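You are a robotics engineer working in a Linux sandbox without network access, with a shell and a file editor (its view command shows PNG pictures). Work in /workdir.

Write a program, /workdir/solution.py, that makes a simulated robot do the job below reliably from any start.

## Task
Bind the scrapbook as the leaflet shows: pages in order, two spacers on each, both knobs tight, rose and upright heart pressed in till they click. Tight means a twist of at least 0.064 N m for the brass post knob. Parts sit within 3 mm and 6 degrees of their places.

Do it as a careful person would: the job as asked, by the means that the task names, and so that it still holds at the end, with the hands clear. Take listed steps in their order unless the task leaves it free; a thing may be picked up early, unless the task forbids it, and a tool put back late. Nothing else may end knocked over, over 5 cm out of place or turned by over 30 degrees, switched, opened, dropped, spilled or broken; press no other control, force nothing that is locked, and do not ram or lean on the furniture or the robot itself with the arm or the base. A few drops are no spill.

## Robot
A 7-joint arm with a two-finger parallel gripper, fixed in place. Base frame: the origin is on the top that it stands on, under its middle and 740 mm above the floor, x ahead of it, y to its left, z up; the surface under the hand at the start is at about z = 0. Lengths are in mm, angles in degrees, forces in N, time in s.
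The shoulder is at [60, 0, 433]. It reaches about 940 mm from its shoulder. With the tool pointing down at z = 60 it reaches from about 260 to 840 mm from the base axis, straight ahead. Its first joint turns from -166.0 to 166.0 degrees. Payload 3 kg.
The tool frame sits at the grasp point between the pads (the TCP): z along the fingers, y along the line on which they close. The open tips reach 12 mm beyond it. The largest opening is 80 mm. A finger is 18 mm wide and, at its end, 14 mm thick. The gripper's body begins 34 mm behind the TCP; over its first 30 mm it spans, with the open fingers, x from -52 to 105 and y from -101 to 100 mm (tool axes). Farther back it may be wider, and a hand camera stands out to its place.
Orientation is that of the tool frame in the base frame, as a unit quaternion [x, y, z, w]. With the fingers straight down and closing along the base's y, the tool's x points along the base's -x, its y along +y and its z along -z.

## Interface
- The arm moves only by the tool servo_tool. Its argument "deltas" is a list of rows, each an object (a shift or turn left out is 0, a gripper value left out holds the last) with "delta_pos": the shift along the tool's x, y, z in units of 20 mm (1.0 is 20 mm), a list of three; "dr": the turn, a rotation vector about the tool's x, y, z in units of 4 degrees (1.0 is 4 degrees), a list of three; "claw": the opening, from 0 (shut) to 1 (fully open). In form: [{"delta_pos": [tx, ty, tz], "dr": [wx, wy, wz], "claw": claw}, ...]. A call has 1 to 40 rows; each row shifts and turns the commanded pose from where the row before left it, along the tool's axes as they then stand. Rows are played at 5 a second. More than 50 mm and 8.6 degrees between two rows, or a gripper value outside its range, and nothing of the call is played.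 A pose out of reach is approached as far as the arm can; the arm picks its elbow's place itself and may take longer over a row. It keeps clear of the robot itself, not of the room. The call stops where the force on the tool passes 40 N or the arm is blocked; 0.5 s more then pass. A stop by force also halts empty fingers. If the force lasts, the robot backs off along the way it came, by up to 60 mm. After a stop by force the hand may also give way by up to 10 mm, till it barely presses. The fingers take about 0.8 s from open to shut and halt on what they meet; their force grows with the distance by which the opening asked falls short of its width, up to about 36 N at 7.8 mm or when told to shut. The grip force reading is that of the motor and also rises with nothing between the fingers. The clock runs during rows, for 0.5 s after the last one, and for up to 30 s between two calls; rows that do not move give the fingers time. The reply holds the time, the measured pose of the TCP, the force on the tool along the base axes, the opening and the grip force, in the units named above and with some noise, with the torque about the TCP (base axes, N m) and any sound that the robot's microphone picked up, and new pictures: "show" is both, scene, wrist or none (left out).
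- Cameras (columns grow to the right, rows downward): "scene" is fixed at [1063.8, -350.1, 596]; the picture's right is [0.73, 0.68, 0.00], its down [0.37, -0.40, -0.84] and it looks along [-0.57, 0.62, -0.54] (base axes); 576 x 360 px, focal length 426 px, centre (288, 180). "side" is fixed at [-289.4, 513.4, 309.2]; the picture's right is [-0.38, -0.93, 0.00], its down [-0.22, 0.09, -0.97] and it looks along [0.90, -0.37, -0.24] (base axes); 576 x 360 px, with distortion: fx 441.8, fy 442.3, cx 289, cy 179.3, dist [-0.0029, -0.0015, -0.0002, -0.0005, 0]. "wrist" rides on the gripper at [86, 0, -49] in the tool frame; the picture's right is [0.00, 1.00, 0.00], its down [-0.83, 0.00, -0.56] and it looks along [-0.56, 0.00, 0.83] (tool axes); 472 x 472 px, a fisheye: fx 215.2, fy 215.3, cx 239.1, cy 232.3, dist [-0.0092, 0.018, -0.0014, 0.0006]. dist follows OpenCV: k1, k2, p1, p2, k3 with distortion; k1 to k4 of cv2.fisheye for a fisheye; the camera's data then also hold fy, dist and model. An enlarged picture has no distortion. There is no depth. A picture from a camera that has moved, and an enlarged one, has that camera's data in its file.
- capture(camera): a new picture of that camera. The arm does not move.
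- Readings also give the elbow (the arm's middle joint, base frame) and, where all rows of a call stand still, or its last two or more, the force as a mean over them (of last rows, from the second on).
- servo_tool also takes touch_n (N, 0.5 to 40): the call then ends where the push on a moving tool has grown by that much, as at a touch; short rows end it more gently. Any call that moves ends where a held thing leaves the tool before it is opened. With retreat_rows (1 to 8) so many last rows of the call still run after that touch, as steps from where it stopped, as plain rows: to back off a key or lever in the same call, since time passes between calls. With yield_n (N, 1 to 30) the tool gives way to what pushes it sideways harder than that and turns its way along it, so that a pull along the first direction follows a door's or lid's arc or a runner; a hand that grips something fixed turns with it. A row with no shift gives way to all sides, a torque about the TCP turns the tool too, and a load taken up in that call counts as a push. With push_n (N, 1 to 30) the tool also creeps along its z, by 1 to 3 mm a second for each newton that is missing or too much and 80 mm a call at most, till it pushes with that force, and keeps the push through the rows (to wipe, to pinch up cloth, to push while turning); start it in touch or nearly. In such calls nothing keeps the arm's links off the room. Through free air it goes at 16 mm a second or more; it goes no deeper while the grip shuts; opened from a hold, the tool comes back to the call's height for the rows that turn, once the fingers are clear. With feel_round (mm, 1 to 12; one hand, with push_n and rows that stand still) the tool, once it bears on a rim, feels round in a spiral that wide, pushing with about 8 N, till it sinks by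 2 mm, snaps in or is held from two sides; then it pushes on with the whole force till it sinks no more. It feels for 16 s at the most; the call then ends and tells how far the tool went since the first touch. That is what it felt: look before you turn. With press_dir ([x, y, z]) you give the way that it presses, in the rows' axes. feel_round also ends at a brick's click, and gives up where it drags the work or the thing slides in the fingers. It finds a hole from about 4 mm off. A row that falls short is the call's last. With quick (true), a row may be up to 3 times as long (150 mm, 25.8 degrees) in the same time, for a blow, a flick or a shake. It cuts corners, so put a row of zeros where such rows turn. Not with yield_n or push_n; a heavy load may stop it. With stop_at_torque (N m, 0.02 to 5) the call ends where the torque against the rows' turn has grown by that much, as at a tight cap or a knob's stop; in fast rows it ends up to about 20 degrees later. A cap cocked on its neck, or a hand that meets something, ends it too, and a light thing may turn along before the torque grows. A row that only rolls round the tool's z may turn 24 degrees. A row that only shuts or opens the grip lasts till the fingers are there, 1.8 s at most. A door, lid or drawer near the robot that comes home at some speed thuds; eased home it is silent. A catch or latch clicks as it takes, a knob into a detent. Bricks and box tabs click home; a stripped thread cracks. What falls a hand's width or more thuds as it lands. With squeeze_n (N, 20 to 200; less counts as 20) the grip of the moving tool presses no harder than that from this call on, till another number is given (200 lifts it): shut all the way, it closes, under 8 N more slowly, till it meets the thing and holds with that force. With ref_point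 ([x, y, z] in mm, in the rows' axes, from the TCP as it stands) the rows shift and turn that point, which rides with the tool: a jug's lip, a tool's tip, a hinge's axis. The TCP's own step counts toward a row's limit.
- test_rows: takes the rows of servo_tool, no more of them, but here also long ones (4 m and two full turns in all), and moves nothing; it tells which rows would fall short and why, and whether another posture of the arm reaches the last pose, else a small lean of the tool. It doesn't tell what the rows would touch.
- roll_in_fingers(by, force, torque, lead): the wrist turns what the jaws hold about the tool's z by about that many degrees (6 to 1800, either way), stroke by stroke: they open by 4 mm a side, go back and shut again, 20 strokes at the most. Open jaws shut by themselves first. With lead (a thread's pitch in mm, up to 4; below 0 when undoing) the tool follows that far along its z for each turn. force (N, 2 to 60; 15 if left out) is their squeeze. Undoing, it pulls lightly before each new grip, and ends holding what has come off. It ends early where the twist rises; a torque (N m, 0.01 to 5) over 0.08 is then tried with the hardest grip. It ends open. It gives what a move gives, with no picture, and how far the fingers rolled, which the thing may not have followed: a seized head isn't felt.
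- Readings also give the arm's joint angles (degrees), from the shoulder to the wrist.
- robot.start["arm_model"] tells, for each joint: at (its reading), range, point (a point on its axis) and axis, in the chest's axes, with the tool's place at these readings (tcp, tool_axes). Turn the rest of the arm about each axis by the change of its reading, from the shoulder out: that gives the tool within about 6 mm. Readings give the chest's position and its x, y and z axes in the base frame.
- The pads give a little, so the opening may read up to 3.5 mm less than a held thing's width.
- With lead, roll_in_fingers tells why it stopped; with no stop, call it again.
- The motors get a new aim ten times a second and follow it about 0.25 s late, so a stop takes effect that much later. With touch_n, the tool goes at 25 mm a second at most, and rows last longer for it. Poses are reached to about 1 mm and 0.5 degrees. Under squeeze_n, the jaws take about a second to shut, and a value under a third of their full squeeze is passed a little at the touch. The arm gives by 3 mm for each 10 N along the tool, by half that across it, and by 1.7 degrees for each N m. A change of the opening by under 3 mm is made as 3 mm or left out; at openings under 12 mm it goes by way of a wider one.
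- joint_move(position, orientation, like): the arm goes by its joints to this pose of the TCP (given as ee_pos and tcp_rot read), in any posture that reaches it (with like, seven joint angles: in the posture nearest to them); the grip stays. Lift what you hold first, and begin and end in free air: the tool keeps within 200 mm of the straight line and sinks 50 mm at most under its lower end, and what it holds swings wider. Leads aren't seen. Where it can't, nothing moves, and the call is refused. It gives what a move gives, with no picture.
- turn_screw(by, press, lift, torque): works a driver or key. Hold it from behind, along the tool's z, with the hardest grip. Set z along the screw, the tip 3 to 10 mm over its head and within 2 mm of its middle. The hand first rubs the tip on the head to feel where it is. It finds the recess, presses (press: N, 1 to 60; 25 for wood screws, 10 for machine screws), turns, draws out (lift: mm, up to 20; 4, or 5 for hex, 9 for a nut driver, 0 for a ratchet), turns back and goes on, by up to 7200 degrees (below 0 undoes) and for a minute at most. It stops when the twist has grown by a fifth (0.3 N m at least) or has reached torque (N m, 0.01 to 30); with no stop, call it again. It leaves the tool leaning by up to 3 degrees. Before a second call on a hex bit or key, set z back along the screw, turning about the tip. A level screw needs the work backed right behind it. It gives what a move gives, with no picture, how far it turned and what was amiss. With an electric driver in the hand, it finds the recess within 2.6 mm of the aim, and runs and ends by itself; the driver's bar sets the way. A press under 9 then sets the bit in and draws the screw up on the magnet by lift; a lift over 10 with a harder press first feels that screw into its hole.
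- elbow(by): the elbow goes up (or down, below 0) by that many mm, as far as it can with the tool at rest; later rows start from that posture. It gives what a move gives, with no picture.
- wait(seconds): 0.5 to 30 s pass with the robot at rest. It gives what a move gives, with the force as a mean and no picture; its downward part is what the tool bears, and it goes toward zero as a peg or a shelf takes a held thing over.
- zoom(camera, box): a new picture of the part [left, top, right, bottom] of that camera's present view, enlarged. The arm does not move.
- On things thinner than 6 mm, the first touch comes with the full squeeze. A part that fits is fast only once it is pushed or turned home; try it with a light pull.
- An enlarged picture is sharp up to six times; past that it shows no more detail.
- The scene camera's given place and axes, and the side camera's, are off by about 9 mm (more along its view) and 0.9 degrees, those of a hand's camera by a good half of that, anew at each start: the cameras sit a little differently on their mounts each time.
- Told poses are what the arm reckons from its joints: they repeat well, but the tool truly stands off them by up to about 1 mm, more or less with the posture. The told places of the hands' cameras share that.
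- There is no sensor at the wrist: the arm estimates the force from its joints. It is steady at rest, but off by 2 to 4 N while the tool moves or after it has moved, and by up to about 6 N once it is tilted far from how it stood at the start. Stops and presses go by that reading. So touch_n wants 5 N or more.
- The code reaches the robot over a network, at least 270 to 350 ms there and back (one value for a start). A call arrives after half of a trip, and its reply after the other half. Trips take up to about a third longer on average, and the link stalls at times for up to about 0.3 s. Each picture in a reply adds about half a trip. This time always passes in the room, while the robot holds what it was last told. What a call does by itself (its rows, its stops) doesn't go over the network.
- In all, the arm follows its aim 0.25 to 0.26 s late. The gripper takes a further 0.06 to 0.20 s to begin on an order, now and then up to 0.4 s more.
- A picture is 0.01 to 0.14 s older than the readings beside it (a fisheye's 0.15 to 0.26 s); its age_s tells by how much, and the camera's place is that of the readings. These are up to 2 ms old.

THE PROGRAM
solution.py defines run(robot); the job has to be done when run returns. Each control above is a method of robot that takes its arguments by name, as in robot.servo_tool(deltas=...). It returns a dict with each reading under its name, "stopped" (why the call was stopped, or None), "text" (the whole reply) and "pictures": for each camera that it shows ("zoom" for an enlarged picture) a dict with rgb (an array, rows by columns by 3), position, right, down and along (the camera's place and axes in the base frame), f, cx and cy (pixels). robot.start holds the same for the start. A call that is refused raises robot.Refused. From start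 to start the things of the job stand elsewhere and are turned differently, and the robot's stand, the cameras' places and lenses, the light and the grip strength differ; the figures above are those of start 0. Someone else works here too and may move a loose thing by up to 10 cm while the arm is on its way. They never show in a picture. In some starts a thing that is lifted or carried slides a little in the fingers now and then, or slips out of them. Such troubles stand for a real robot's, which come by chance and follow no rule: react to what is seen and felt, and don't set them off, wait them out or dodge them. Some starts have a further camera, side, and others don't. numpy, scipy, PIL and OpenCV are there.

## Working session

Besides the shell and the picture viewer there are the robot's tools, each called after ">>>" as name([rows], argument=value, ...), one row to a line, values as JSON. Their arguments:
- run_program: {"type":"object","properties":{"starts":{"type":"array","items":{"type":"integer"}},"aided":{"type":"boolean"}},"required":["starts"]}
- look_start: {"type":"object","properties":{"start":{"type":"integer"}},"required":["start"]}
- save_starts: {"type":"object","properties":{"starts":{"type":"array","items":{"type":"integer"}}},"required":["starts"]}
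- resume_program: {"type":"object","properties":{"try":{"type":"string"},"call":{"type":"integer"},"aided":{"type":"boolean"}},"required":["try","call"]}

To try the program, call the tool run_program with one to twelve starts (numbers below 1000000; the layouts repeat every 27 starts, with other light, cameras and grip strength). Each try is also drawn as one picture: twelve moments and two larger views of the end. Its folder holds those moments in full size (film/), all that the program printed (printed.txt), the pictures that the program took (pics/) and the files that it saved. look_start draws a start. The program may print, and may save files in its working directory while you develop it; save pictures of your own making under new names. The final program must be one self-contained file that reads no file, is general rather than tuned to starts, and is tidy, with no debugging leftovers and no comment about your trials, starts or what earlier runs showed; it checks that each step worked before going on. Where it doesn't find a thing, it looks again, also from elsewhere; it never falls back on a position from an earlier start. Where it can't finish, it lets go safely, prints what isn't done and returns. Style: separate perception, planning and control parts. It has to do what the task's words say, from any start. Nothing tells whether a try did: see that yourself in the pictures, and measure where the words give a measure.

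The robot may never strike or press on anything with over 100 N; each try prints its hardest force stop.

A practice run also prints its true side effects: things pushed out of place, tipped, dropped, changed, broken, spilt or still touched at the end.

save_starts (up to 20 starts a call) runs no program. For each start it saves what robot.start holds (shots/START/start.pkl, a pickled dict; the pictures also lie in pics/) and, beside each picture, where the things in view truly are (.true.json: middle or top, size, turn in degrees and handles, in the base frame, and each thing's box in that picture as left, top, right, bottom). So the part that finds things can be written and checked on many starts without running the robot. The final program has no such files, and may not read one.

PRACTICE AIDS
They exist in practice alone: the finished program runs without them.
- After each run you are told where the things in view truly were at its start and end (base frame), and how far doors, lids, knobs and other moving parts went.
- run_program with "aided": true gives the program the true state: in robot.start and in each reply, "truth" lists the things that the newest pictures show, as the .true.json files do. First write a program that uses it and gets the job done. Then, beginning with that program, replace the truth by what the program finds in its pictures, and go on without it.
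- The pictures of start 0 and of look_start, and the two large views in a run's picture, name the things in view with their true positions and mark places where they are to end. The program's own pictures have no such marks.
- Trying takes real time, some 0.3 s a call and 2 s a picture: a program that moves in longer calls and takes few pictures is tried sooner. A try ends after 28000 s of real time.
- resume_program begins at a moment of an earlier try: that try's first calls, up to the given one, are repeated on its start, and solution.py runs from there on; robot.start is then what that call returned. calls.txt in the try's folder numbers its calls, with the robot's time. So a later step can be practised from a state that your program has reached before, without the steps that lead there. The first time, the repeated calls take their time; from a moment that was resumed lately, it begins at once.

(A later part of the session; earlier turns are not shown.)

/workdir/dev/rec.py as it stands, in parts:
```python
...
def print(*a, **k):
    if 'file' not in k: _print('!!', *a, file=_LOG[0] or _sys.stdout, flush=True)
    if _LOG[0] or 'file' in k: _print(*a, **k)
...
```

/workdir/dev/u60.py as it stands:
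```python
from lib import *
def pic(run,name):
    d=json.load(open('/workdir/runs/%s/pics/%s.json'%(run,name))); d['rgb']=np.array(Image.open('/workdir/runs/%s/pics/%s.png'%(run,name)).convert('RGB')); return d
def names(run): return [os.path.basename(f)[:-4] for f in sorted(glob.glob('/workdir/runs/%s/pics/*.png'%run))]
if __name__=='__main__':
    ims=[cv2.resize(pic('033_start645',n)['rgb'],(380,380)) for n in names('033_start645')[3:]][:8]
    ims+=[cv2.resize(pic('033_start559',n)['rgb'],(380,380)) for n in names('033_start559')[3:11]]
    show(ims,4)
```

View /workdir/tmp/a.png

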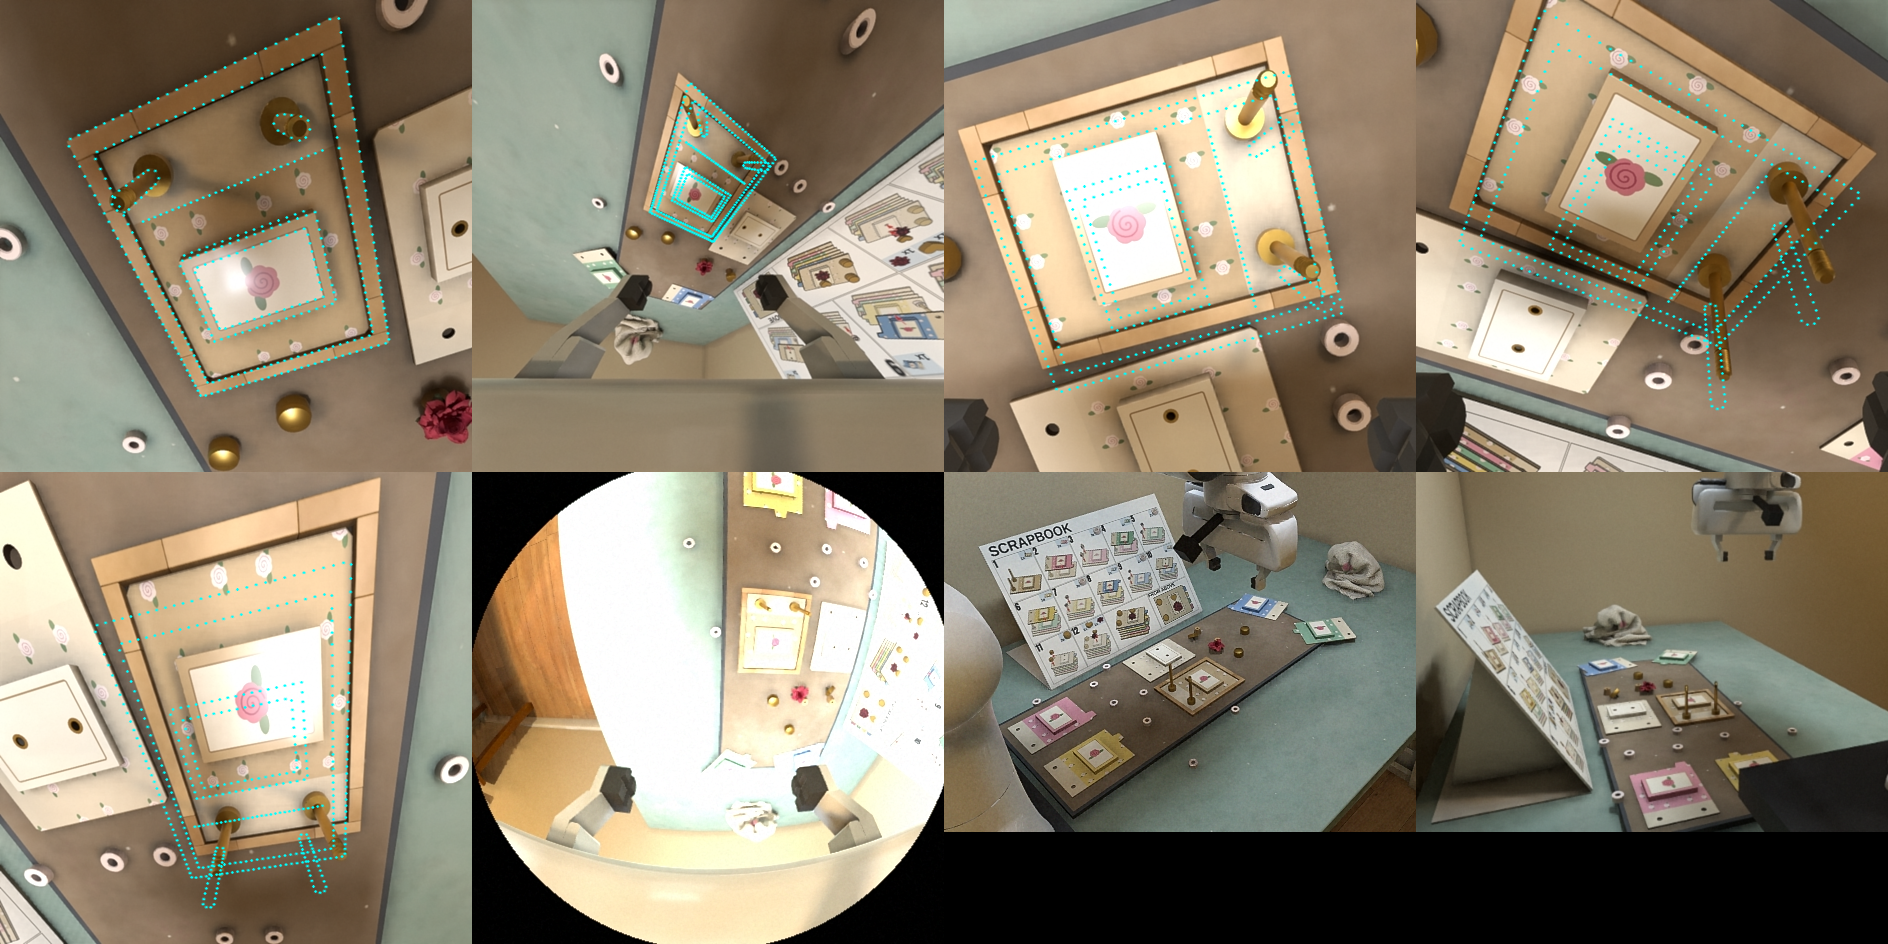

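>>> save_starts(starts=[700,701,702,703,704,705,706,707,708,709,710,711,712,713,714,715,716,717,718,719])

```text
shots/700: start.pkl, pics/000_scene.true.json, pics/000_wrist.true.json, pics/000_side.true.json
shots/701: start.pkl, pics/000_scene.true.json, pics/000_wrist.true.json, pics/000_side.true.json
shots/702: start.pkl, pics/000_scene.true.json, pics/000_wrist.true.json, pics/000_side.true.json
shots/703: start.pkl, pics/000_scene.true.json, pics/000_wrist.true.json, pics/000_side.true.json
shots/704: start.pkl, pics/000_scene.true.json, pics/000_wrist.true.json, pics/000_side.true.json
shots/705: start.pkl, pics/000_scene.true.json, pics/000_wrist.true.json, pics/000_side.true.json
shots/706: start.pkl, pics/000_scene.true.json, pics/000_wrist.true.json, pics/000_side.true.json
shots/707: start.pkl, pics/000_scene.true.json, pics/000_wrist.true.json, pics/000_side.true.json
shots/708: start.pkl, pics/000_scene.true.json, pics/000_wrist.true.json, pics/000_side.true.json
shots/709: start.pkl, pics/000_scene.true.json, pics/000_wrist.true.json, pics/000_side.true.json
shots/710: start.pkl, pics/000_scene.true.json, pics/000_wrist.true.json, pics/000_side.true.json
shots/711: start.pkl, pics/000_scene.true.json, pics/000_wrist.true.json, pics/000_side.true.json
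shots/712: start.pkl, pics/000_scene.true.json, pics/000_wrist.true.json, pics/000_side.true.json
shots/713: start.pkl, pics/000_scene.true.json, pics/000_wrist.true.json, pics/000_side.true.json
shots/714: start.pkl, pics/000_scene.true.json, pics/000_wrist.true.json, pics/000_side.true.json
shots/715: start.pkl, pics/000_scene.true.json, pics/000_wrist.true.json, pics/000_side.true.json
shots/716: start.pkl, pics/000_scene.true.json, pics/000_wrist.true.json, pics/000_side.true.json
shots/717: start.pkl, pics/000_scene.true.json, pics/000_wrist.true.json, pics/000_side.true.json
shots/718: start.pkl, pics/000_scene.true.json, pics/000_wrist.true.json, pics/000_side.true.json
shots/719: start.pkl, pics/000_scene.true.json, pics/000_wrist.true.json, pics/000_side.true.json
```

```bash
cd /workdir; cat > dev/u62.py <<'E'
from u60 import *
rows=[]
seen=set()
for d in sorted(glob.glob('/workdir/runs/0*_start*'))+sorted(glob.glob('/workdir/shots/*')):
    s=re.search(r'(\d+)$',d).group(1)
    f=sorted(glob.glob(d+'/pics/000_wrist.png'))
    if s in seen or not f: continue
    im=np.array(Image.open(f[0]).convert('RGB')); 
    if im.shape[0]!=472: continue
    seen.add(s)
    yy,xx=np.mgrid[:472,:472]; m=np.hypot(xx-239,yy-232)<215
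    v=im[m].max(1)
    rows.append((np.mean(v>=253),s,np.median(im[m].mean(1)),im.mean()))
rows.sort(reverse=True)
print(len(rows))
for r in rows[:14]+rows[len(rows)//2:len(rows)//2+1]+rows[-3:]: print('%5s sat %.2f median %.0f mean %.0f'%(r[1],r[0],r[2],r[3]))
print(np.percentile([r[2] for r in rows],[0,5,25,50,75,95,100]))
E
cd dev; python u62.py; grep -h "measure_book" ../runs/0[23]*/log.txt | sed 's/.*measure_book \(\w*\).*mount/\1/' | sort -u | head -70 | paste - - 
```

```text
87
  645 sat 0.56 median 232 mean 176
  443 sat 0.19 median 177 mean 137
   10 sat 0.11 median 154 mean 122
   11 sat 0.10 median 166 mean 138
  126 sat 0.08 median 154 mean 131
  712 sat 0.07 median 147 mean 118
  161 sat 0.06 median 159 mean 128
    5 sat 0.06 median 141 mean 114
  617 sat 0.06 median 144 mean 113
   16 sat 0.06 median 143 mean 110
  112 sat 0.05 median 136 mean 104
  559 sat 0.05 median 145 mean 119
  154 sat 0.04 median 142 mean 112
  130 sat 0.04 median 132 mean 107
  133 sat 0.00 median 132 mean 113
  139 sat 0.00 median 92 mean 76
  136 sat 0.00 median 104 mean 86
  131 sat 0.00 median 104 mean 87
[ 78.33  94.53 110.67 119.67 133.17 154.13 232.33]
False [-1.85  2.37  3.31] [ 0.49  1.65 -1.93] (1.6s)	False [-1.94  3.51  3.82] [ 0.53  1.48 -1.56] (1.4s)
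False [-12.38  12.35 -17.99] [ 0.35 -1.08 -1.28] (2.2s)	True [  2.45   4.46 -11.13] [ 0.16 -0.09  0.18] (1.8s)
True [  2.48   4.43 -11.08] [ 0.16 -0.11  0.19] (2.2s)	True [ -7.44  -1.47 -10.56] [ 0.17 -0.88 -0.69] (2.7s)
True [ 0.84 -2.44 -3.55] [-0.35 -0.16 -0.18] (1.4s)	True [ 0.88 -6.16  2.87] [ 0.26 -0.02 -0.13] (2.4s)
True [ 0.89 -3.7   5.55] [ 0.04 -0.5   0.42] (1.8s)	True [ 0.92 -3.53 -5.66] [ 0.02 -0.36  0.21] (1.8s)
True [ 0.97  0.77 -7.05] [-0.17  0.17 -0.51] (1.6s)	True [ 1.17 -0.62 -2.49] [ 1.06 -0.16 -0.31] (1.4s)
True [ 1.19  2.69 -3.08] [-0.12 -0.5  -0.2 ] (2.3s)	True [ 1.35 -3.31  3.67] [ 0.45 -0.05 -0.02] (2.0s)
True [ 1.8  -2.12  1.52] [ 0.01 -0.06  0.14] (2.3s)	True [ 2.   -2.46 -7.08] [ 0.46 -0.36 -0.38] (2.2s)
True [ 2.13 -0.58  1.49] [ 0.   -0.25  0.26] (2.3s)	True [ 2.25 -4.35 -8.83] [0.24 0.15 0.34] (2.4s)
True [ 2.29  0.2  -2.65] [0.02 0.03 0.35] (1.8s)	True [ 2.44 -1.6   3.05] [0.48 0.23 0.33] (2.7s)
True [ 3.55 -2.68  4.78] [ 0.2  -0.12 -0.03] (1.9s)	True [ 3.64 -0.38 -5.57] [ 0.12 -1.05 -0.01] (1.8s)
True [ 5.65 -0.98 -1.06] [ 0.28  0.03 -0.08] (2.1s)	True [-0.09 -1.87  8.44] [ 0.54  0.09 -0.1 ] (2.3s)
True [-0.14  1.94  2.82] [-0.32 -0.15 -0.09] (1.6s)	True [-0.2   3.61 -7.74] [ 0.63 -0.37  0.08] (2.0s)
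True [-0.28  0.38  0.38] [ 0.28 -0.38  0.04] (1.5s)	True [-0.3  -1.7  -2.28] [-0.21  0.45 -0.15] (2.4s)
True [-0.75  3.63 -2.35] [-0.39  0.65  0.29] (2.3s)	True [-0.76 -1.64  1.02] [ 0.34  0.67 -0.73] (2.2s)
True [-0.8   6.17  5.54] [0.3  0.11 0.03] (1.4s)	True [-0.82 -2.71  3.56] [ 0.23 -0.22 -0.09] (2.4s)
True [-0.85  6.18  5.5 ] [0.3  0.11 0.06] (1.4s)	True [-0.86 -2.68  3.6 ] [ 0.25 -0.23 -0.03] (2.3s)
True [-1.06  2.55  7.45] [-0.34  0.02 -0.12] (2.2s)	True [-1.12  2.54  7.3 ] [-0.35  0.04 -0.11] (2.4s)
True [-1.14  0.46  1.95] [-0.15 -0.16 -0.25] (1.4s)	True [-1.19  3.28 -4.96] [0.04 0.1  0.01] (1.9s)
True [-1.3   2.58  7.42] [-0.34  0.1  -0.11] (2.6s)	True [-1.37 -0.17 -6.73] [ 0.41 -0.31  0.1 ] (1.7s)
True [-1.58 -2.68  5.1 ] [-0.21 -0.32  0.21] (1.5s)	True [-2.02 -5.99  9.14] [-0.13  0.22 -0.11] (2.3s)
True [-2.14 -1.52 -4.83] [ 0.03  0.11 -0.47] (2.2s)	True [-2.49  1.88 -1.9 ] [-0.14 -0.24  0.33] (1.6s)
True [-2.5   1.22  1.84] [-0.1 -0.3 -0.1] (1.6s)	True [-2.9   0.73  1.05] [-0.    0.09  0.47] (2.3s)
True [-3.01  3.75  5.57] [ 0.24 -0.23  0.24] (1.3s)	True [-3.1  -3.38 -3.05] [ 0.24  0.96 -0.46] (2.1s)
True [-3.4  -5.05 -1.87] [-0.23 -0.09  0.81] (2.3s)	True [-3.43 -5.53  0.35] [ 0.2   0.26 -0.64] (1.9s)
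True [-4.05 -1.01 -3.13] [0.56 0.51 0.16] (2.3s)	True [-4.66  2.04 -3.69] [ 0.64 -0.26 -0.36] (1.9s)
True [-9.69  0.87  3.42] [0.38 0.22 0.  ] (1.9s)	True [0.74 3.51 1.25] [0.41 0.43 0.33] (2.3s)
True [1.03 1.56 2.65] [ 0.06  0.26 -0.02] (2.0s)	True [1.05 1.54 2.74] [ 0.06  0.25 -0.01] (2.6s)
True [1.08 1.61 2.66] [ 0.06  0.25 -0.02] (1.9s)	True [2.92 1.02 7.97] [-0.19 -0.52  0.2 ] (1.7s)
True [2.98 1.14 7.95] [-0.17 -0.54  0.22] (2.6s)	True [3.04 1.1  8.05] [-0.16 -0.55  0.2 ] (2.4s)
True [3.99 1.5  7.02] [0.43 0.07 0.43] (1.5s)	True [4.98 2.66 0.28] [ 0.17 -0.42  0.15] (2.3s)
```

```bash
cd /workdir; wc -l src/*.py; ls; ls dev | head -150
```

```text
   158 src/a_head.py
   262 src/b_kit.py
   153 src/c_view.py
   139 src/d_fit.py
   522 src/e_find.py
   369 src/f_plan.py
   136 src/g_arm.py
   581 src/h_job.py
  2320 total
dev
pics
runs
shots
solution.py
src
start0
tmp
ba.py
base.py
build.sh
data.py
e1.py
e2.py
e3.py
e4.py
e5.py
e6.py
ed.py
geo.py
lib.py
m1.py
m2.py
m3.py
m4.py
m5.py
m6.py
m7.py
m8.py
p1.py
p2.py
p3.py
p4.py
p5.py
p6.py
p7.py
p8.py
p9.py
r1.py
r10.py
r11.py
r12.py
r13.py
r14.py
r2.py
r3.py
r4.py
r5.py
r6.py
r7.py
r8.py
r9.py
rec.py
s1.py
s2.py
s3.py
s4.py
s5.py
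s6.py
s7.py
s8.py
s9.py
t1.py
t2.py
t3.py
u1.py
u10.py
u11.py
u12.py
u13.py
u14.py
u15.py
u16.py
u17.py
u2.py
u20.py
u21.py
u21b.py
u22.py
u23.py
u24.py
u25.py
u26.py
u27.py
u28.py
u3.py
u30.py
u31.py
u32.py
u33.py
u34.py
u35.py
u36.py
u37.py
u38.py
u39.py
u4.py
u40.py
u5.py
u50.py
u51.py
u52.py
u53.py
u6.py
u60.py
u61.py
u62.py
u7.py
u8.py
u9.py
v.sh
x1.py
x10.py
x2.py
x3.py
x4.py
x5.py
x6.py
x7.py
x8.py
x9.py
```

```bash
cd /workdir; cat src/a_head.py src/b_kit.py src/c_view.py
```

```text
"""Binds the scrapbook: four pages with two spacers each, front cover, two knobs, rose and heart.

Lengths are in mm, angles in degrees, forces in N. A pose is a 4 x 4 matrix in the base frame.
The file has five parts: geometry and the kit's measures, perception, planning, control, the job.
"""
import functools
import itertools
from collections import namedtuple
from dataclasses import dataclass

import cv2
import numpy as np
from scipy.spatial import ConvexHull, QhullError
from scipy.spatial.transform import Rotation

cv2.setNumThreads(1)


class Trouble(Exception):
    """A step did not work out; the caller may look again and try anew."""


SETBACKS = (Trouble, ValueError, IndexError, QhullError, cv2.error)  # the others: a senseless fit


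# ======================================================================================
# Geometry
# ======================================================================================

X, Y, UP = np.eye(3)


def unit(v):
    v = np.asarray(v, float)
    return v / (np.linalg.norm(v, axis=-1, keepdims=True) + 1e-12)


def wrap(degrees):
    return (degrees + 180.0) % 360.0 - 180.0


def bearing(v):
    return float(np.degrees(np.arctan2(v[1], v[0])))


def angle(a, b):
    return float(np.degrees(np.arccos(np.clip(unit(a) @ unit(b), -1, 1))))


def spin(axis, degrees):
    return cv2.Rodrigues(np.asarray(axis, float) * np.radians(degrees))[0]


def turn_between(a, b):
    """The shortest rotation that takes direction a to direction b."""
    axis = np.cross(a, b)
    if np.linalg.norm(axis) < 1e-9:
        axis = np.cross(a, X if abs(a[0]) < 0.9 else Y)
    return spin(unit(axis), angle(a, b))


def pose(axes=np.eye(3), at=(0, 0, 0)):
    matrix = np.eye(4)
    matrix[:3, :3], matrix[:3, 3] = axes, at
    return matrix


def level_pose(at, yaw):
    return pose(spin(UP, yaw), at)


def apply(matrix, points):
    return np.asarray(points, float) @ matrix[:3, :3].T + matrix[:3, 3]


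def shifted(matrix, by):
    return pose(matrix[:3, :3], matrix[:3, 3] + by)


def raised(matrix, by):
    return shifted(matrix, by * UP)


def at_height(point, eye, height):
    """Where the line of sight from the eye through a point reaches a height."""
    return eye + (point - eye) * (eye[2] - height) / (eye[2] - point[2])


def level_distance(a, b):
    return float(np.hypot(a[0] - b[0], a[1] - b[1]))


def tilt(matrix):
    return angle(matrix[:3, 2], UP)


def yaw(matrix):
    return bearing(matrix[:3, 0])


def apart(a, b):
    """Distance and angle between two poses."""
    turn = np.linalg.norm(Rotation.from_matrix(a[:3, :3].T @ b[:3, :3]).as_rotvec(degrees=True))
    return float(np.linalg.norm(a[:3, 3] - b[:3, 3])), float(turn)


def within(a, b, distance, turn):
    return bool(np.less(apart(a, b), (distance, turn)).all())


def hand_axes(heading, pitch=0.0):
    """Fingers down, camera side towards the heading; a pitch above 0 lifts the camera side."""
    return spin(UP, heading) @ np.diag([1.0, -1.0, -1.0]) @ spin(Y, pitch)


def heading_of(hand):
    return bearing((hand[0, 0] - hand[1, 1], hand[1, 0] + hand[0, 1]))


def pitch_of(hand):
    return float(np.degrees(np.arcsin(np.clip(hand[2, 0], -1, 1))))


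def line(a, b, step, turn_step, turn=None):
    """Poses from a (left out) to b on a straight line; turn says which way round the hand goes."""
    turn = wrap(heading_of(b) - heading_of(a)) if turn is None else turn
    lean = Rotation.from_matrix(spin(UP, -turn) @ b[:3, :3] @ a[:3, :3].T).as_rotvec(degrees=True)
    shift = b[:3, 3] - a[:3, 3]
    count = int(np.ceil(max(np.linalg.norm(shift) / step,
                            np.hypot(turn, np.linalg.norm(lean)) / turn_step, 1)))
    return [pose(spin(UP, turn * t) @ spin(lean, t) @ a[:3, :3], a[:3, 3] + t * shift)
            for t in np.arange(1, count + 1) / count]


def ring(radius, z, count=24, at=(0.0, 0.0)):
    turn = np.arange(count) * 2 * np.pi / count
    return np.c_[at[0] + radius * np.cos(turn), at[1] + radius * np.sin(turn), np.full(count, z)]


def rectangle(x0, x1, y0, y1, z):
    return np.array([[x0, y0, z], [x1, y0, z], [x1, y1, z], [x0, y1, z]], float)


def lattice(x0, x1, y0, y1, z, step):
    xs, ys = (np.linspace(a, b, int(abs(b - a) / step) + 2) for a, b in ((x0, x1), (y0, y1)))
    return np.array([[x, y, z] for x in xs for y in ys])


def along(corners, step, closed=True):
    """Evenly spread points on a polygon, and the polygon's direction at each."""
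    corners = np.vstack([corners, corners[:1]]) if closed else np.asarray(corners, float)
    sides = np.diff(corners, axis=0)
    ends = np.cumsum(np.linalg.norm(sides, axis=1))
    count = max(2, int(ends[-1] / step))
    spots = (np.arange(count) + 0.5) * ends[-1] / count
    side = np.searchsorted(ends, spots)
    way = unit(sides[side])
    return corners[side + 1] - way * (ends[side] - spots)[:, None], way


# ======================================================================================
# Measures of the hand and of the kit
# ======================================================================================

def box(x0, x1, y0, y1, z0, z1):
    return np.array([x0, y0, z0], float), np.array([x1, y1, z1], float)


SHOULDER = np.array([60.0, 0.0, 433.0])
UPPER_ARM, FOREARM, WRIST_OFFSET = 326.6, 392.8, 88.0
CAMERA_ON_HAND = pose(spin(UP, 90) @ spin(X, -34.2), (86, 0, -49))
FIELD_COSINE = np.cos(np.radians(63))
FULL_OPENING, TIP = 80.0, 12.0
BODY_BOXES = [box(-22, 22, -101, 101, -60, -34), box(-32, 32, -104, 104, -104, -60),
              box(-53, -30, -35, 35, -95, -43), box(74, 110, -14, 14, -90, -45),
              box(30, 80, -7, 7, -100, -65), box(-45, 45, -95, 95, -150, -100)]


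def finger_boxes(narrow, wide):
    """The room that both fingers take up between two openings, in the tool's axes."""
    boxes = []
    for half, thick, back, front in ((9, 14, -9, TIP), (10, 27, -34, -7)):
        boxes += [box(-half, half, narrow / 2, wide / 2 + thick, back, front),
                  box(-half, half, -wide / 2 - thick, -narrow / 2, back, front)]
    return boxes


# How the tones (light, yellow, red) drop from the inside of an edge to its outside.
ANY, LIGHTER, GOLDEN = np.zeros(3), np.array([1.0, 0, 0]), np.array([0, 1.8, 0.7])


def edges(corners, step, cue=ANY, closed=True, foot=False):
    """Rows of point, direction, surface normal and cue along a counter-clockwise polygon.

    The polygon lies on a top face, or at the foot of a wall.
    """
    points, ways = along(corners, step, closed)
    normals = np.cross(ways, UP) if foot else np.tile(UP, (len(points), 1))
    return np.c_[points, ways, normals, np.tile(cue, (len(points), 1))]


def turned(rows, matrix):
    """Edge rows moved by a pose."""
    axes = matrix[:3, :3].T
    return np.c_[apply(matrix, rows[:, :3]), rows[:, 3:6] @ axes, rows[:, 6:9] @ axes, rows[:, 9:]]


def outline(body, eye, step, cue, gap):
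    """Edge rows round a convex body, as an eye sees it."""
    local = (body - eye) @ turn_between(UP, unit(eye - body.mean(0)))
    flat = (local[:, :2] / local[:, 2:] * local[:, 2].mean()).astype(np.float32)
    first = cv2.convexHull(flat, clockwise=False, returnPoints=False)[:, 0]
    second = np.roll(first, -1)
    spans = np.linalg.norm(flat[second] - flat[first], axis=1)
    spots = np.arange(step / 2, spans.sum(), step)
    side = np.minimum(np.searchsorted(spans.cumsum(), spots), len(spans) - 1)
    ways = body[second[side]] - body[first[side]]
    points = body[second[side]] - ways * ((spans.cumsum()[side] - spots) / spans[side])[:, None]
    return np.c_[points, unit(ways), 0 * ways, np.tile(cue, (len(ways), 1))][spans[side] < gap]


class Shape:
    """What a thing looks like: edges on its faces, and the outlines of convex bodies.

    A stretch of outline longer than the gap only bridges a hollow, and is no edge.
    The slack is how far the real edges may lie from these. A pin is a body under the
    plane z = 0, where the rest of the thing hides it from above.
    """

    def __init__(self, marks=(), bodies=(), cue=ANY, step=1.2, gap=np.inf, slack=0.4, pin=None):
        self.marks = np.vstack([np.zeros((0, 12)), *marks])
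        self.bodies, self.cue, self.step = bodies, cue, step
        self.gap, self.slack, self.pin = gap, slack, pin

    def edges_seen_from(self, eye):
        facing = np.sum(unit(eye - self.marks[:, :3]) * self.marks[:, 6:9], axis=1) > 0.12
        rows = [self.marks[facing]]
        rows += [outline(body, eye, self.step, self.cue, self.gap) for body in self.bodies]
        if self.pin is not None:
            pin = outline(self.pin, eye, self.step / 2, ANY, self.gap)
            crossing = pin[:, :2] - (eye[:2] - pin[:, :2]) * pin[:, 2:3] / max(eye[2], 1e-3)
            rows.append(pin[(np.linalg.norm(crossing, axis=1) > 12.5) & (pin[:, 2] < -0.5)])
        return np.vstack(rows)


def lathe(*profile, at=(0.0, 0.0)):
    """Points of a round body, from pairs of radius and height."""
    return np.vstack([ring(radius, z, at=at) for radius, z in profile])


FLIPPED = pose(spin(Y, 180))

# The book's frame lies on the mat midway between the posts; x runs to the tabs, y to the leaflet.
# A sheet's frame lies likewise on its underside, midway between its holes.
MAT_TOP, POST_TOP, POST_Y = 11.0, 66.0, 28.0
POST_SIDES = (('upper', POST_Y), ('lower', -POST_Y))
PAGE_THICK, COVER_THICK, BLOCK_THICK, SPACER_THICK, KNOB_HALF = 2.4, 4.0, 8.0, 8.0, 8.0
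BLOCK = (37, 83, -33, 33)
CARD = (42.35, 77.65, -27.6, 27.6)
PAGE = (-11.9, 107.9, -44.8, 44.8)
COVER = (-14.9, 110.9, -47.9, 47.9)
JIG = (-23.7, 119.7, -56.7, 56.7)
SPINE_X = 16.0
SOCKETS = {'heart': (60.0, 21.1), 'rose': (60.0, -12.0)}


def block_edges(thick):
    top = thick + BLOCK_THICK
    return [edges(rectangle(*CARD, top), 4, LIGHTER), edges(rectangle(*BLOCK, top), 4),
            edges(rectangle(*BLOCK, thick), 4, foot=True)]


def sheet_edges(extent, thick):
    holes = [edges(ring(3.35, thick, at=(0, y)), 2, -LIGHTER) for y in (-POST_Y, POST_Y)]
    return [*block_edges(thick), *holes, edges(rectangle(*extent, thick), 4),
            edges(rectangle(*extent, 0), 6, foot=True)]


def spine_edge(z):
    return edges([[SPINE_X, -44, z], [SPINE_X, 44, z]], 3, closed=False)


POSTS = [lathe((2.85, 13), (2.85, POST_TOP - 1), (2, POST_TOP), at=(0, y)) for y in (-POST_Y, POST_Y)]
BACK_SHAPE = Shape([*block_edges(COVER_THICK), spine_edge(COVER_THICK),
                    edges(rectangle(*COVER, COVER_THICK), 4)])
BOOK_SHAPE = Shape([*block_edges(COVER_THICK), spine_edge(COVER_THICK), edges(rectangle(*JIG, 6.2), 4),
                    edges(rectangle(-15.9, 111.9, -48.9, 48.9, 6), 4, -LIGHTER)], POSTS, GOLDEN, 2.5)
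PAGE_SHAPE = Shape([*sheet_edges(PAGE, PAGE_THICK), spine_edge(PAGE_THICK)])
COVER_SHAPE = Shape(sheet_edges(COVER, COVER_THICK) + [
    edges(ring(radius, COVER_THICK + BLOCK_THICK, at=at), 2, cue)
    for at in SOCKETS.values() for radius, cue in ((2.2, -LIGHTER), (3.6, GOLDEN))])

# Spacer and knob have their frame in their middle; heart and rose have it where the pin begins.
SPACER_BODY = lathe((7.5, -4), (8, -3.5), (8, 3.5), (7.5, 4))
SPACER_FACE = np.vstack([edges(ring(7.55, 4), 1.5), edges(ring(4.3, 4), 1.5),
                         edges(ring(3.5, 3.3), 1.5)])
SPACER_SHAPE = Shape([SPACER_FACE, turned(SPACER_FACE, FLIPPED)], [SPACER_BODY])
KNOB_BODY = lathe((10.4, -6.5), (10.8, 2.7), (10.05, 6), (5, 7.1))
KNOB_BOSS = lathe((8, -KNOB_HALF), (8, 0))
KNOB_SHAPE = Shape([edges(ring(10.05, 6), 2), edges(ring(10.8, 2.7), 2, foot=True),
                    turned(np.vstack([edges(ring(10.4, 6.5), 2), edges(ring(3, 8), 1.5)]), FLIPPED)],
                   [KNOB_BODY], GOLDEN)
PIN = lathe((1.1, -7.8), (2, -6.7), (2, 0))
HEART_HALF = np.array([[0, -11.25], [2, -10.05], [4, -8.65], [6, -7.05], [7.9, -5.15], [9.9, -2.65],
                       [11.2, -0.25], [11.8, 1.35], [12, 2.95], [11.6, 5.15], [10.4, 7.15],
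                       [8.6, 8.45], [6.1, 9.05], [4, 8.65], [2, 7.35], [0, 5.15]])
HEART_RIM = np.c_[np.vstack([HEART_HALF, HEART_HALF[-2:0:-1] * [-1, 1]]), np.zeros(30)]
HEART_BODY = np.vstack([HEART_RIM, HEART_RIM + 7.7 * UP])
HEART_SHAPE = Shape([edges(HEART_RIM + 7.7 * UP, 1.5), turned(edges(HEART_RIM, 1.5), FLIPPED)],
                    [HEART_BODY], GOLDEN, gap=9, pin=PIN)
STAND_BODY = lathe((8, 0), (6, 13))
STANDS = [pose(at=(176, y, 0)) for y in (80, 145)]
ROSE_BODY = lathe((16.5, 0), (16.5, 11), (6, 15))
PETAL_TIPS = np.array([
    [-13.6, -6.1, 11.4], [-9.4, -6.1, 13.6], [-13.6, -9.1, 1.1], [-12.1, -9.5, 12], [-2.8, -14.9, 3.2],
    [0.7, -15.6, 3.6], [1.3, -15.4, 1.2], [9.6, -13.8, 5.3], [14.1, -12.6, 3], [16.4, -11, 2],
    [17.3, -8.2, 2.6], [17.2, 5.2, 10.5], [16.3, 5.9, 2.2], [17, 7, 10.2], [13.8, 9.3, 2.8],
    [11.2, 11.4, 8.7], [2.2, 16.4, 6.3], [2.2, 18.1, 0.9], [-0.1, 18.4, 0.9], [-3, 16, 5.7],
    [-11.8, 11.2, 7.8], [-13.4, 10.6, 3.8], [-15.6, 7, 1.5], [-16.5, 4.5, 1]])
ROSE_SHAPE = Shape([], [PETAL_TIPS], slack=0.6)
MAT = (-291.5, 387.5, -84.5, 185.5)
AREA = ((-500, 550), (-330, 300))  # where loose parts are looked for

# The leaflet's frame lies on the table, in the middle of the line where its face would meet it.
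LEAFLET_LEAN = pose(spin(X, 60))
LEAFLET_FACE = apply(LEAFLET_LEAN, rectangle(-210, 210, 4, 301, 0))
LEAFLET_SHAPE = Shape([turned(edges([[-210, 150, 0], [-210, 4, 0], [210, 4, 0], [210, 150, 0]], 6,
                                    closed=False), LEAFLET_LEAN)])
ROBOT_STAND = np.vstack([rectangle(-250, 150, -131, 220, z) for z in (0, 101)])

# Colours, to draw what a thing looks like from above.
BROWN, TEAL, WOOD, TAN = (150, 125, 108), (150, 172, 160), (235, 190, 150), (215, 182, 145)
BEIGE, CREAM, WHITE, PRINT = (240, 222, 195), (235, 220, 195), (250, 244, 230), (220, 120, 135)
CARD_PATCHES = [(rectangle(*CARD, 0), WHITE), (ring(8, 0, at=(60, 1)), PRINT)]
AROUND_JIG = rectangle(-40, 136, -72, 68, 0)
BOOK_PATCHES = [(rectangle(-120, 220, -130, 190, 0), TEAL), (rectangle(-120, 220, *MAT[2:], 0), BROWN),
                (rectangle(*JIG, 0), WOOD), (rectangle(*COVER, 0), TAN),
                (rectangle(COVER[0], SPINE_X, *COVER[2:], 0), BEIGE), *CARD_PATCHES]


@dataclass(eq=False)
class Kind:
    """A kind of part: how it looks, how much room it takes, how it may lie and how it is held."""

    name: str
    shape: Shape
    solids: list  # convex bodies; the fingers take the first
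    middle: np.ndarray
    depths: tuple  # how far beyond the TCP its middle may sit in the fingers, best first
    headings: tuple = (0,)  # of the hand on the part; a round part needs only one
    rests: tuple = ((0, 0),)  # how it rests by itself, as tilt and direction; the usual way first
    leans: tuple = ()  # how else it may be found, propped on something
    cue: str = ''  # which tone gives a small part away
    patches: list = None  # how a sheet looks from above
    squeeze: float = 200

    def __post_init__(self):
        self.middle = np.array(self.middle, float)
        self.points = np.vstack(self.solids)
        self.radius = np.linalg.norm(self.points - self.middle, axis=1).max()
        self.usual = spin(spin(UP, self.rests[0][1]) @ Y, self.rests[0][0])
        self.round, self.sheet = len(self.headings) == 1, self.patches is not None


def slab(extent, bottom, top):
    return np.vstack([rectangle(*extent, bottom), rectangle(*extent, top)])


BEYOND_BOARD = slab((555, 700, -120, 200), -MAT_TOP, 40)  # other people's things lie there
BEHIND_LEAFLET = slab((-600, 700, 430, 520), -MAT_TOP, 900)  # the table ends there, at a wall


def sheet(name, shape, extents, thick, patches):
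    solids = [slab(BLOCK, thick, thick + BLOCK_THICK)] + [slab(one, 0, thick) for one in extents]
    return Kind(name, shape, solids, (60, 0, thick + BLOCK_THICK / 2), (9.2, 10.5, 12),
                (0, 180, 90, 270), patches=patches)


def page(colour_name, colour, tab_y):
    tab = (PAGE[1], 120, tab_y - 10, tab_y + 10)
    return sheet(colour_name + ' page', PAGE_SHAPE, [PAGE, tab], PAGE_THICK,
                 [(rectangle(*PAGE, 0), colour), (rectangle(*tab, 0), colour),
                  (rectangle(PAGE[0], SPINE_X, *PAGE[2:], 0), BEIGE), *CARD_PATCHES])


PAGES = [page('pink', (235, 140, 160), -33), page('green', (160, 205, 170), -11),
         page('yellow', (250, 218, 120), 11), page('blue', (125, 160, 215), 33)]
FRONT_COVER = sheet('front cover', COVER_SHAPE, [COVER], COVER_THICK,
                    [(rectangle(*COVER, 0), CREAM), (rectangle(*BLOCK, 0), WHITE)])
BACK_COVER = sheet('back cover', BACK_SHAPE, [COVER], COVER_THICK, BOOK_PATCHES[3:])
SHEETS = [*PAGES, FRONT_COVER]
SPACER = Kind('spacer', SPACER_SHAPE, [SPACER_BODY], (0, 0, 0), (9.2, 7.5, 10.5, 12), cue='light',
              rests=((0, 0), (90, 0)), leans=((30, 0), (58, 0)))
KNOB = Kind('knob', KNOB_SHAPE, [KNOB_BODY, KNOB_BOSS], (0, 0, -2), (8, 6, 9.5, 11), cue='yellow',
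            rests=((0, 0), (180, 0), (90, 0)), leans=((35, 0), (135, 0)))
HEART = Kind('heart', HEART_SHAPE, [HEART_BODY, PIN], (0, 2, 4), (8.5, 7, 10, 11.5),
             (90, 270, 0, 180, 45, 135, 225, 315), cue='yellow',
             rests=((41.5, 90), (0, 0), (180, 0), (90, 90)),
             leans=((44, -40), (44, 220), (38, 20), (38, 160), (90, -40), (90, 220)))
ROSE = Kind('rose', ROSE_SHAPE, [ROSE_BODY, PIN], (0, 0, 7), (3, 5), cue='red',
            leans=((30, 0), (30, 120), (30, 240), (150, 0)), squeeze=20)
SMALL_PARTS = [SPACER, KNOB, HEART, ROSE]
CHARMS = [HEART, ROSE]

Step = namedtuple('Step', 'name kind seat')


def leaflet_steps():
    """The leaflet's steps in their order, each with its part's seat in the book's frame."""
    steps, height = [], COVER_THICK + BLOCK_THICK
    for kind in PAGES:
        steps.append(Step(kind.name, kind, pose(at=(0, 0, height))))
        height += PAGE_THICK + SPACER_THICK
        steps += [Step(f'{side} spacer on the {kind.name}', SPACER,
                       pose(at=(0, y, height - SPACER_THICK / 2))) for side, y in POST_SIDES]
    steps.append(Step('front cover', FRONT_COVER, pose(at=(0, 0, height))))
    height += COVER_THICK
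    steps += [Step(f'{side} knob', KNOB, pose(at=(0, y, height + KNOB_HALF))) for side, y in POST_SIDES]
    return steps + [Step(kind.name, kind, pose(at=(*SOCKETS[kind.name], height + BLOCK_THICK)))
                    for kind in CHARMS]


# ======================================================================================
# Perception
# ======================================================================================

def camera_pose(picture):
    u, _, v = np.linalg.svd(np.array([picture['right'], picture['down'], picture['along']]).T)
    return pose(u @ v, picture['position'])


def hand_pose(reply):
    return pose(Rotation.from_quat(reply['tcp_rot']).as_matrix(), reply['ee_pos'])


def tones(rgb):
    """Light, yellow and red as logarithms, so that exposure and colour cast only shift them."""
    red, green, blue = np.moveaxis(np.log(np.asarray(rgb, np.float32) + 14), -1, 0)
    return np.stack([(red + green + blue) / 3, green - blue, red - green], -1)


class Mount:
    """How the wrist camera sits on the hand, with the measured error of the told place."""

    def __init__(self, lens):
        self.lens, self.error = lens, np.eye(4)

    def camera(self, hand):
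        return hand @ CAMERA_ON_HAND @ self.error


def to_pixels(lens, camera, points):
    """Where base frame points fall in a picture; points behind the camera fall far outside."""
    local = (np.asarray(points, float) - camera[:3, 3]) @ camera[:3, :3]
    radius = np.hypot(local[..., 0], local[..., 1]) + 1e-9
    if lens.get('model') == 'fisheye':
        off_axis = np.arctan2(radius, local[..., 2])
        spread = off_axis * np.polyval([*lens['dist'][::-1], 1], off_axis ** 2)
    else:
        spread = radius / np.maximum(local[..., 2], 1e-3)
    focal = [lens['f'], lens.get('fy', lens['f'])]
    return local[..., :2] * (spread / radius)[..., None] * focal + [lens['cx'], lens['cy']]


def hidden_by_hand(hand, width, eye, points):
    """Which points have a finger or the gripper's body between them and the eye."""
    inverse = np.linalg.inv(hand)
    eye = apply(inverse, eye)
    way = apply(inverse, points) - eye + 1e-9
    hidden = np.zeros(way.shape[:-1], bool)
    for low, high in finger_boxes(width + 5, width + 5) + BODY_BOXES[:1]:
        near, far = (low - 1.5 - eye) / way, (high + 1.5 - eye) / way
        enter, leave = np.minimum(near, far).max(-1), np.maximum(near, far).min(-1)
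        hidden |= (enter < leave) & (enter < 1) & (leave > 0)
    return hidden


class View:
    """One picture of the wrist camera, plain or enlarged."""

    def __init__(self, picture, mount, width):
        self.lens, self.mount, self.width = picture, mount, width
        self.hand = camera_pose(picture) @ np.linalg.inv(CAMERA_ON_HAND)
        self.blurred = {0: tones(picture['rgb'])}

    @property
    def camera(self):
        return self.mount.camera(self.hand)

    @property
    def eye(self):
        return self.camera[:3, 3]

    def pixels(self, points):
        return to_pixels(self.lens, self.camera, points)

    def pixel_size(self, point):
        return np.linalg.norm(point - self.eye) / self.lens['f']

    def rays(self, pixels):
        """Base frame directions through pixels of an enlarged picture."""
        flat = (np.asarray(pixels, float) - [self.lens['cx'], self.lens['cy']]) / self.lens['f']
        return unit(np.concatenate([flat, np.ones_like(flat[..., :1])], -1)) @ self.camera[:3, :3].T

    def red_outline(self):
        """Pixels on the outline of whatever is deep red."""
        red = cv2.GaussianBlur(self.blurred[0][..., 2], (0, 0), 1)
        deepest, usual = np.percentile(red, (98.5, 30))
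        mask = np.uint8(red > max(0.6 * deepest + 0.4 * usual, usual + 0.35))
        outlines = cv2.findContours(mask, cv2.RETR_EXTERNAL, cv2.CHAIN_APPROX_SIMPLE)[0]
        return np.vstack([np.zeros((0, 2))] + [one[:, 0] + 0.5 for one in outlines
                                               if cv2.contourArea(one) > 60])

    def sees(self, points):
        size = self.lens['rgb'].shape[1::-1]
        pixels = self.pixels(points)
        inside = ((pixels > 2) & (pixels < np.subtract(size, 2))).all(-1)
        inside &= unit(points - self.eye) @ self.camera[:3, 2] > FIELD_COSINE
        return inside & ~hidden_by_hand(self.hand, self.width, self.eye, points)

    def tones_at(self, points, blur=0):
        """The tones at a two-dimensional array of points."""
        if blur not in self.blurred:
            self.blurred[blur] = cv2.GaussianBlur(self.blurred[0], (0, 0), blur)
        pixels = (self.pixels(points) - 0.5).astype(np.float32)
        return cv2.remap(self.blurred[blur], pixels[..., 0], pixels[..., 1], cv2.INTER_LINEAR,
                         borderMode=cv2.BORDER_REPLICATE)


class Plan:
    """What the views show of a level plane, drawn from above; rows run along the frame's y."""

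    def __init__(self, views, frame, x_range, y_range, step):
        self.frame, self.corner, self.step = frame, np.array([x_range[0], y_range[0]]), step
        xs, ys = np.meshgrid(np.arange(*x_range, step), np.arange(*y_range, step))
        self.points = apply(frame, np.dstack([xs, ys, np.zeros_like(xs)]))
        self.tones = np.zeros(self.points.shape, np.float32)
        weights = np.zeros(xs.shape, np.float32)
        for view in views:
            steep = unit(view.eye - self.points)[..., 2]
            weight = (view.sees(self.points) * np.maximum(steep, 0.05) ** 30).astype(np.float32)
            self.tones += view.tones_at(self.points) * weight[..., None]
            weights += weight
        self.seen = weights > 0
        self.tones[self.seen] /= weights[self.seen][:, None]
        if self.seen.any():
            self.tones[~self.seen] = np.median(self.tones[self.seen], axis=0)

    def cells(self, points):
        return (apply(np.linalg.inv(self.frame), points)[..., :2] - self.corner) / self.step

    def point(self, column, row):
        return apply(self.frame, [*(self.corner + self.step * np.array([column, row])), 0])

    def around(self, point, radius):
        """Rows and columns of the cells on a circle."""
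        cells = np.round(self.cells(point + ring(radius, 0))).astype(int)
        return tuple(np.clip(cells[:, ::-1], 0, np.subtract(self.seen.shape, 1)).T)

    def shadow(self, solids, eye, grow):
        """The cells that convex solids hide from the eye."""
        hidden = np.zeros(self.seen.shape, np.uint8)
        for solid in solids:
            drop = np.maximum(eye[2] - solid[:, 2:], 5)
            cast = eye + (solid - eye) * (eye[2] - self.frame[2, 3]) / drop
            cv2.fillConvexPoly(hidden, cv2.convexHull(np.int32(np.round(self.cells(cast)))), 1)
        return cv2.dilate(hidden, disc(grow / self.step)) > 0


def disc(radius):
    size = 2 * int(round(radius)) + 1
    return cv2.getStructuringElement(cv2.MORPH_ELLIPSE, (size, size))
```

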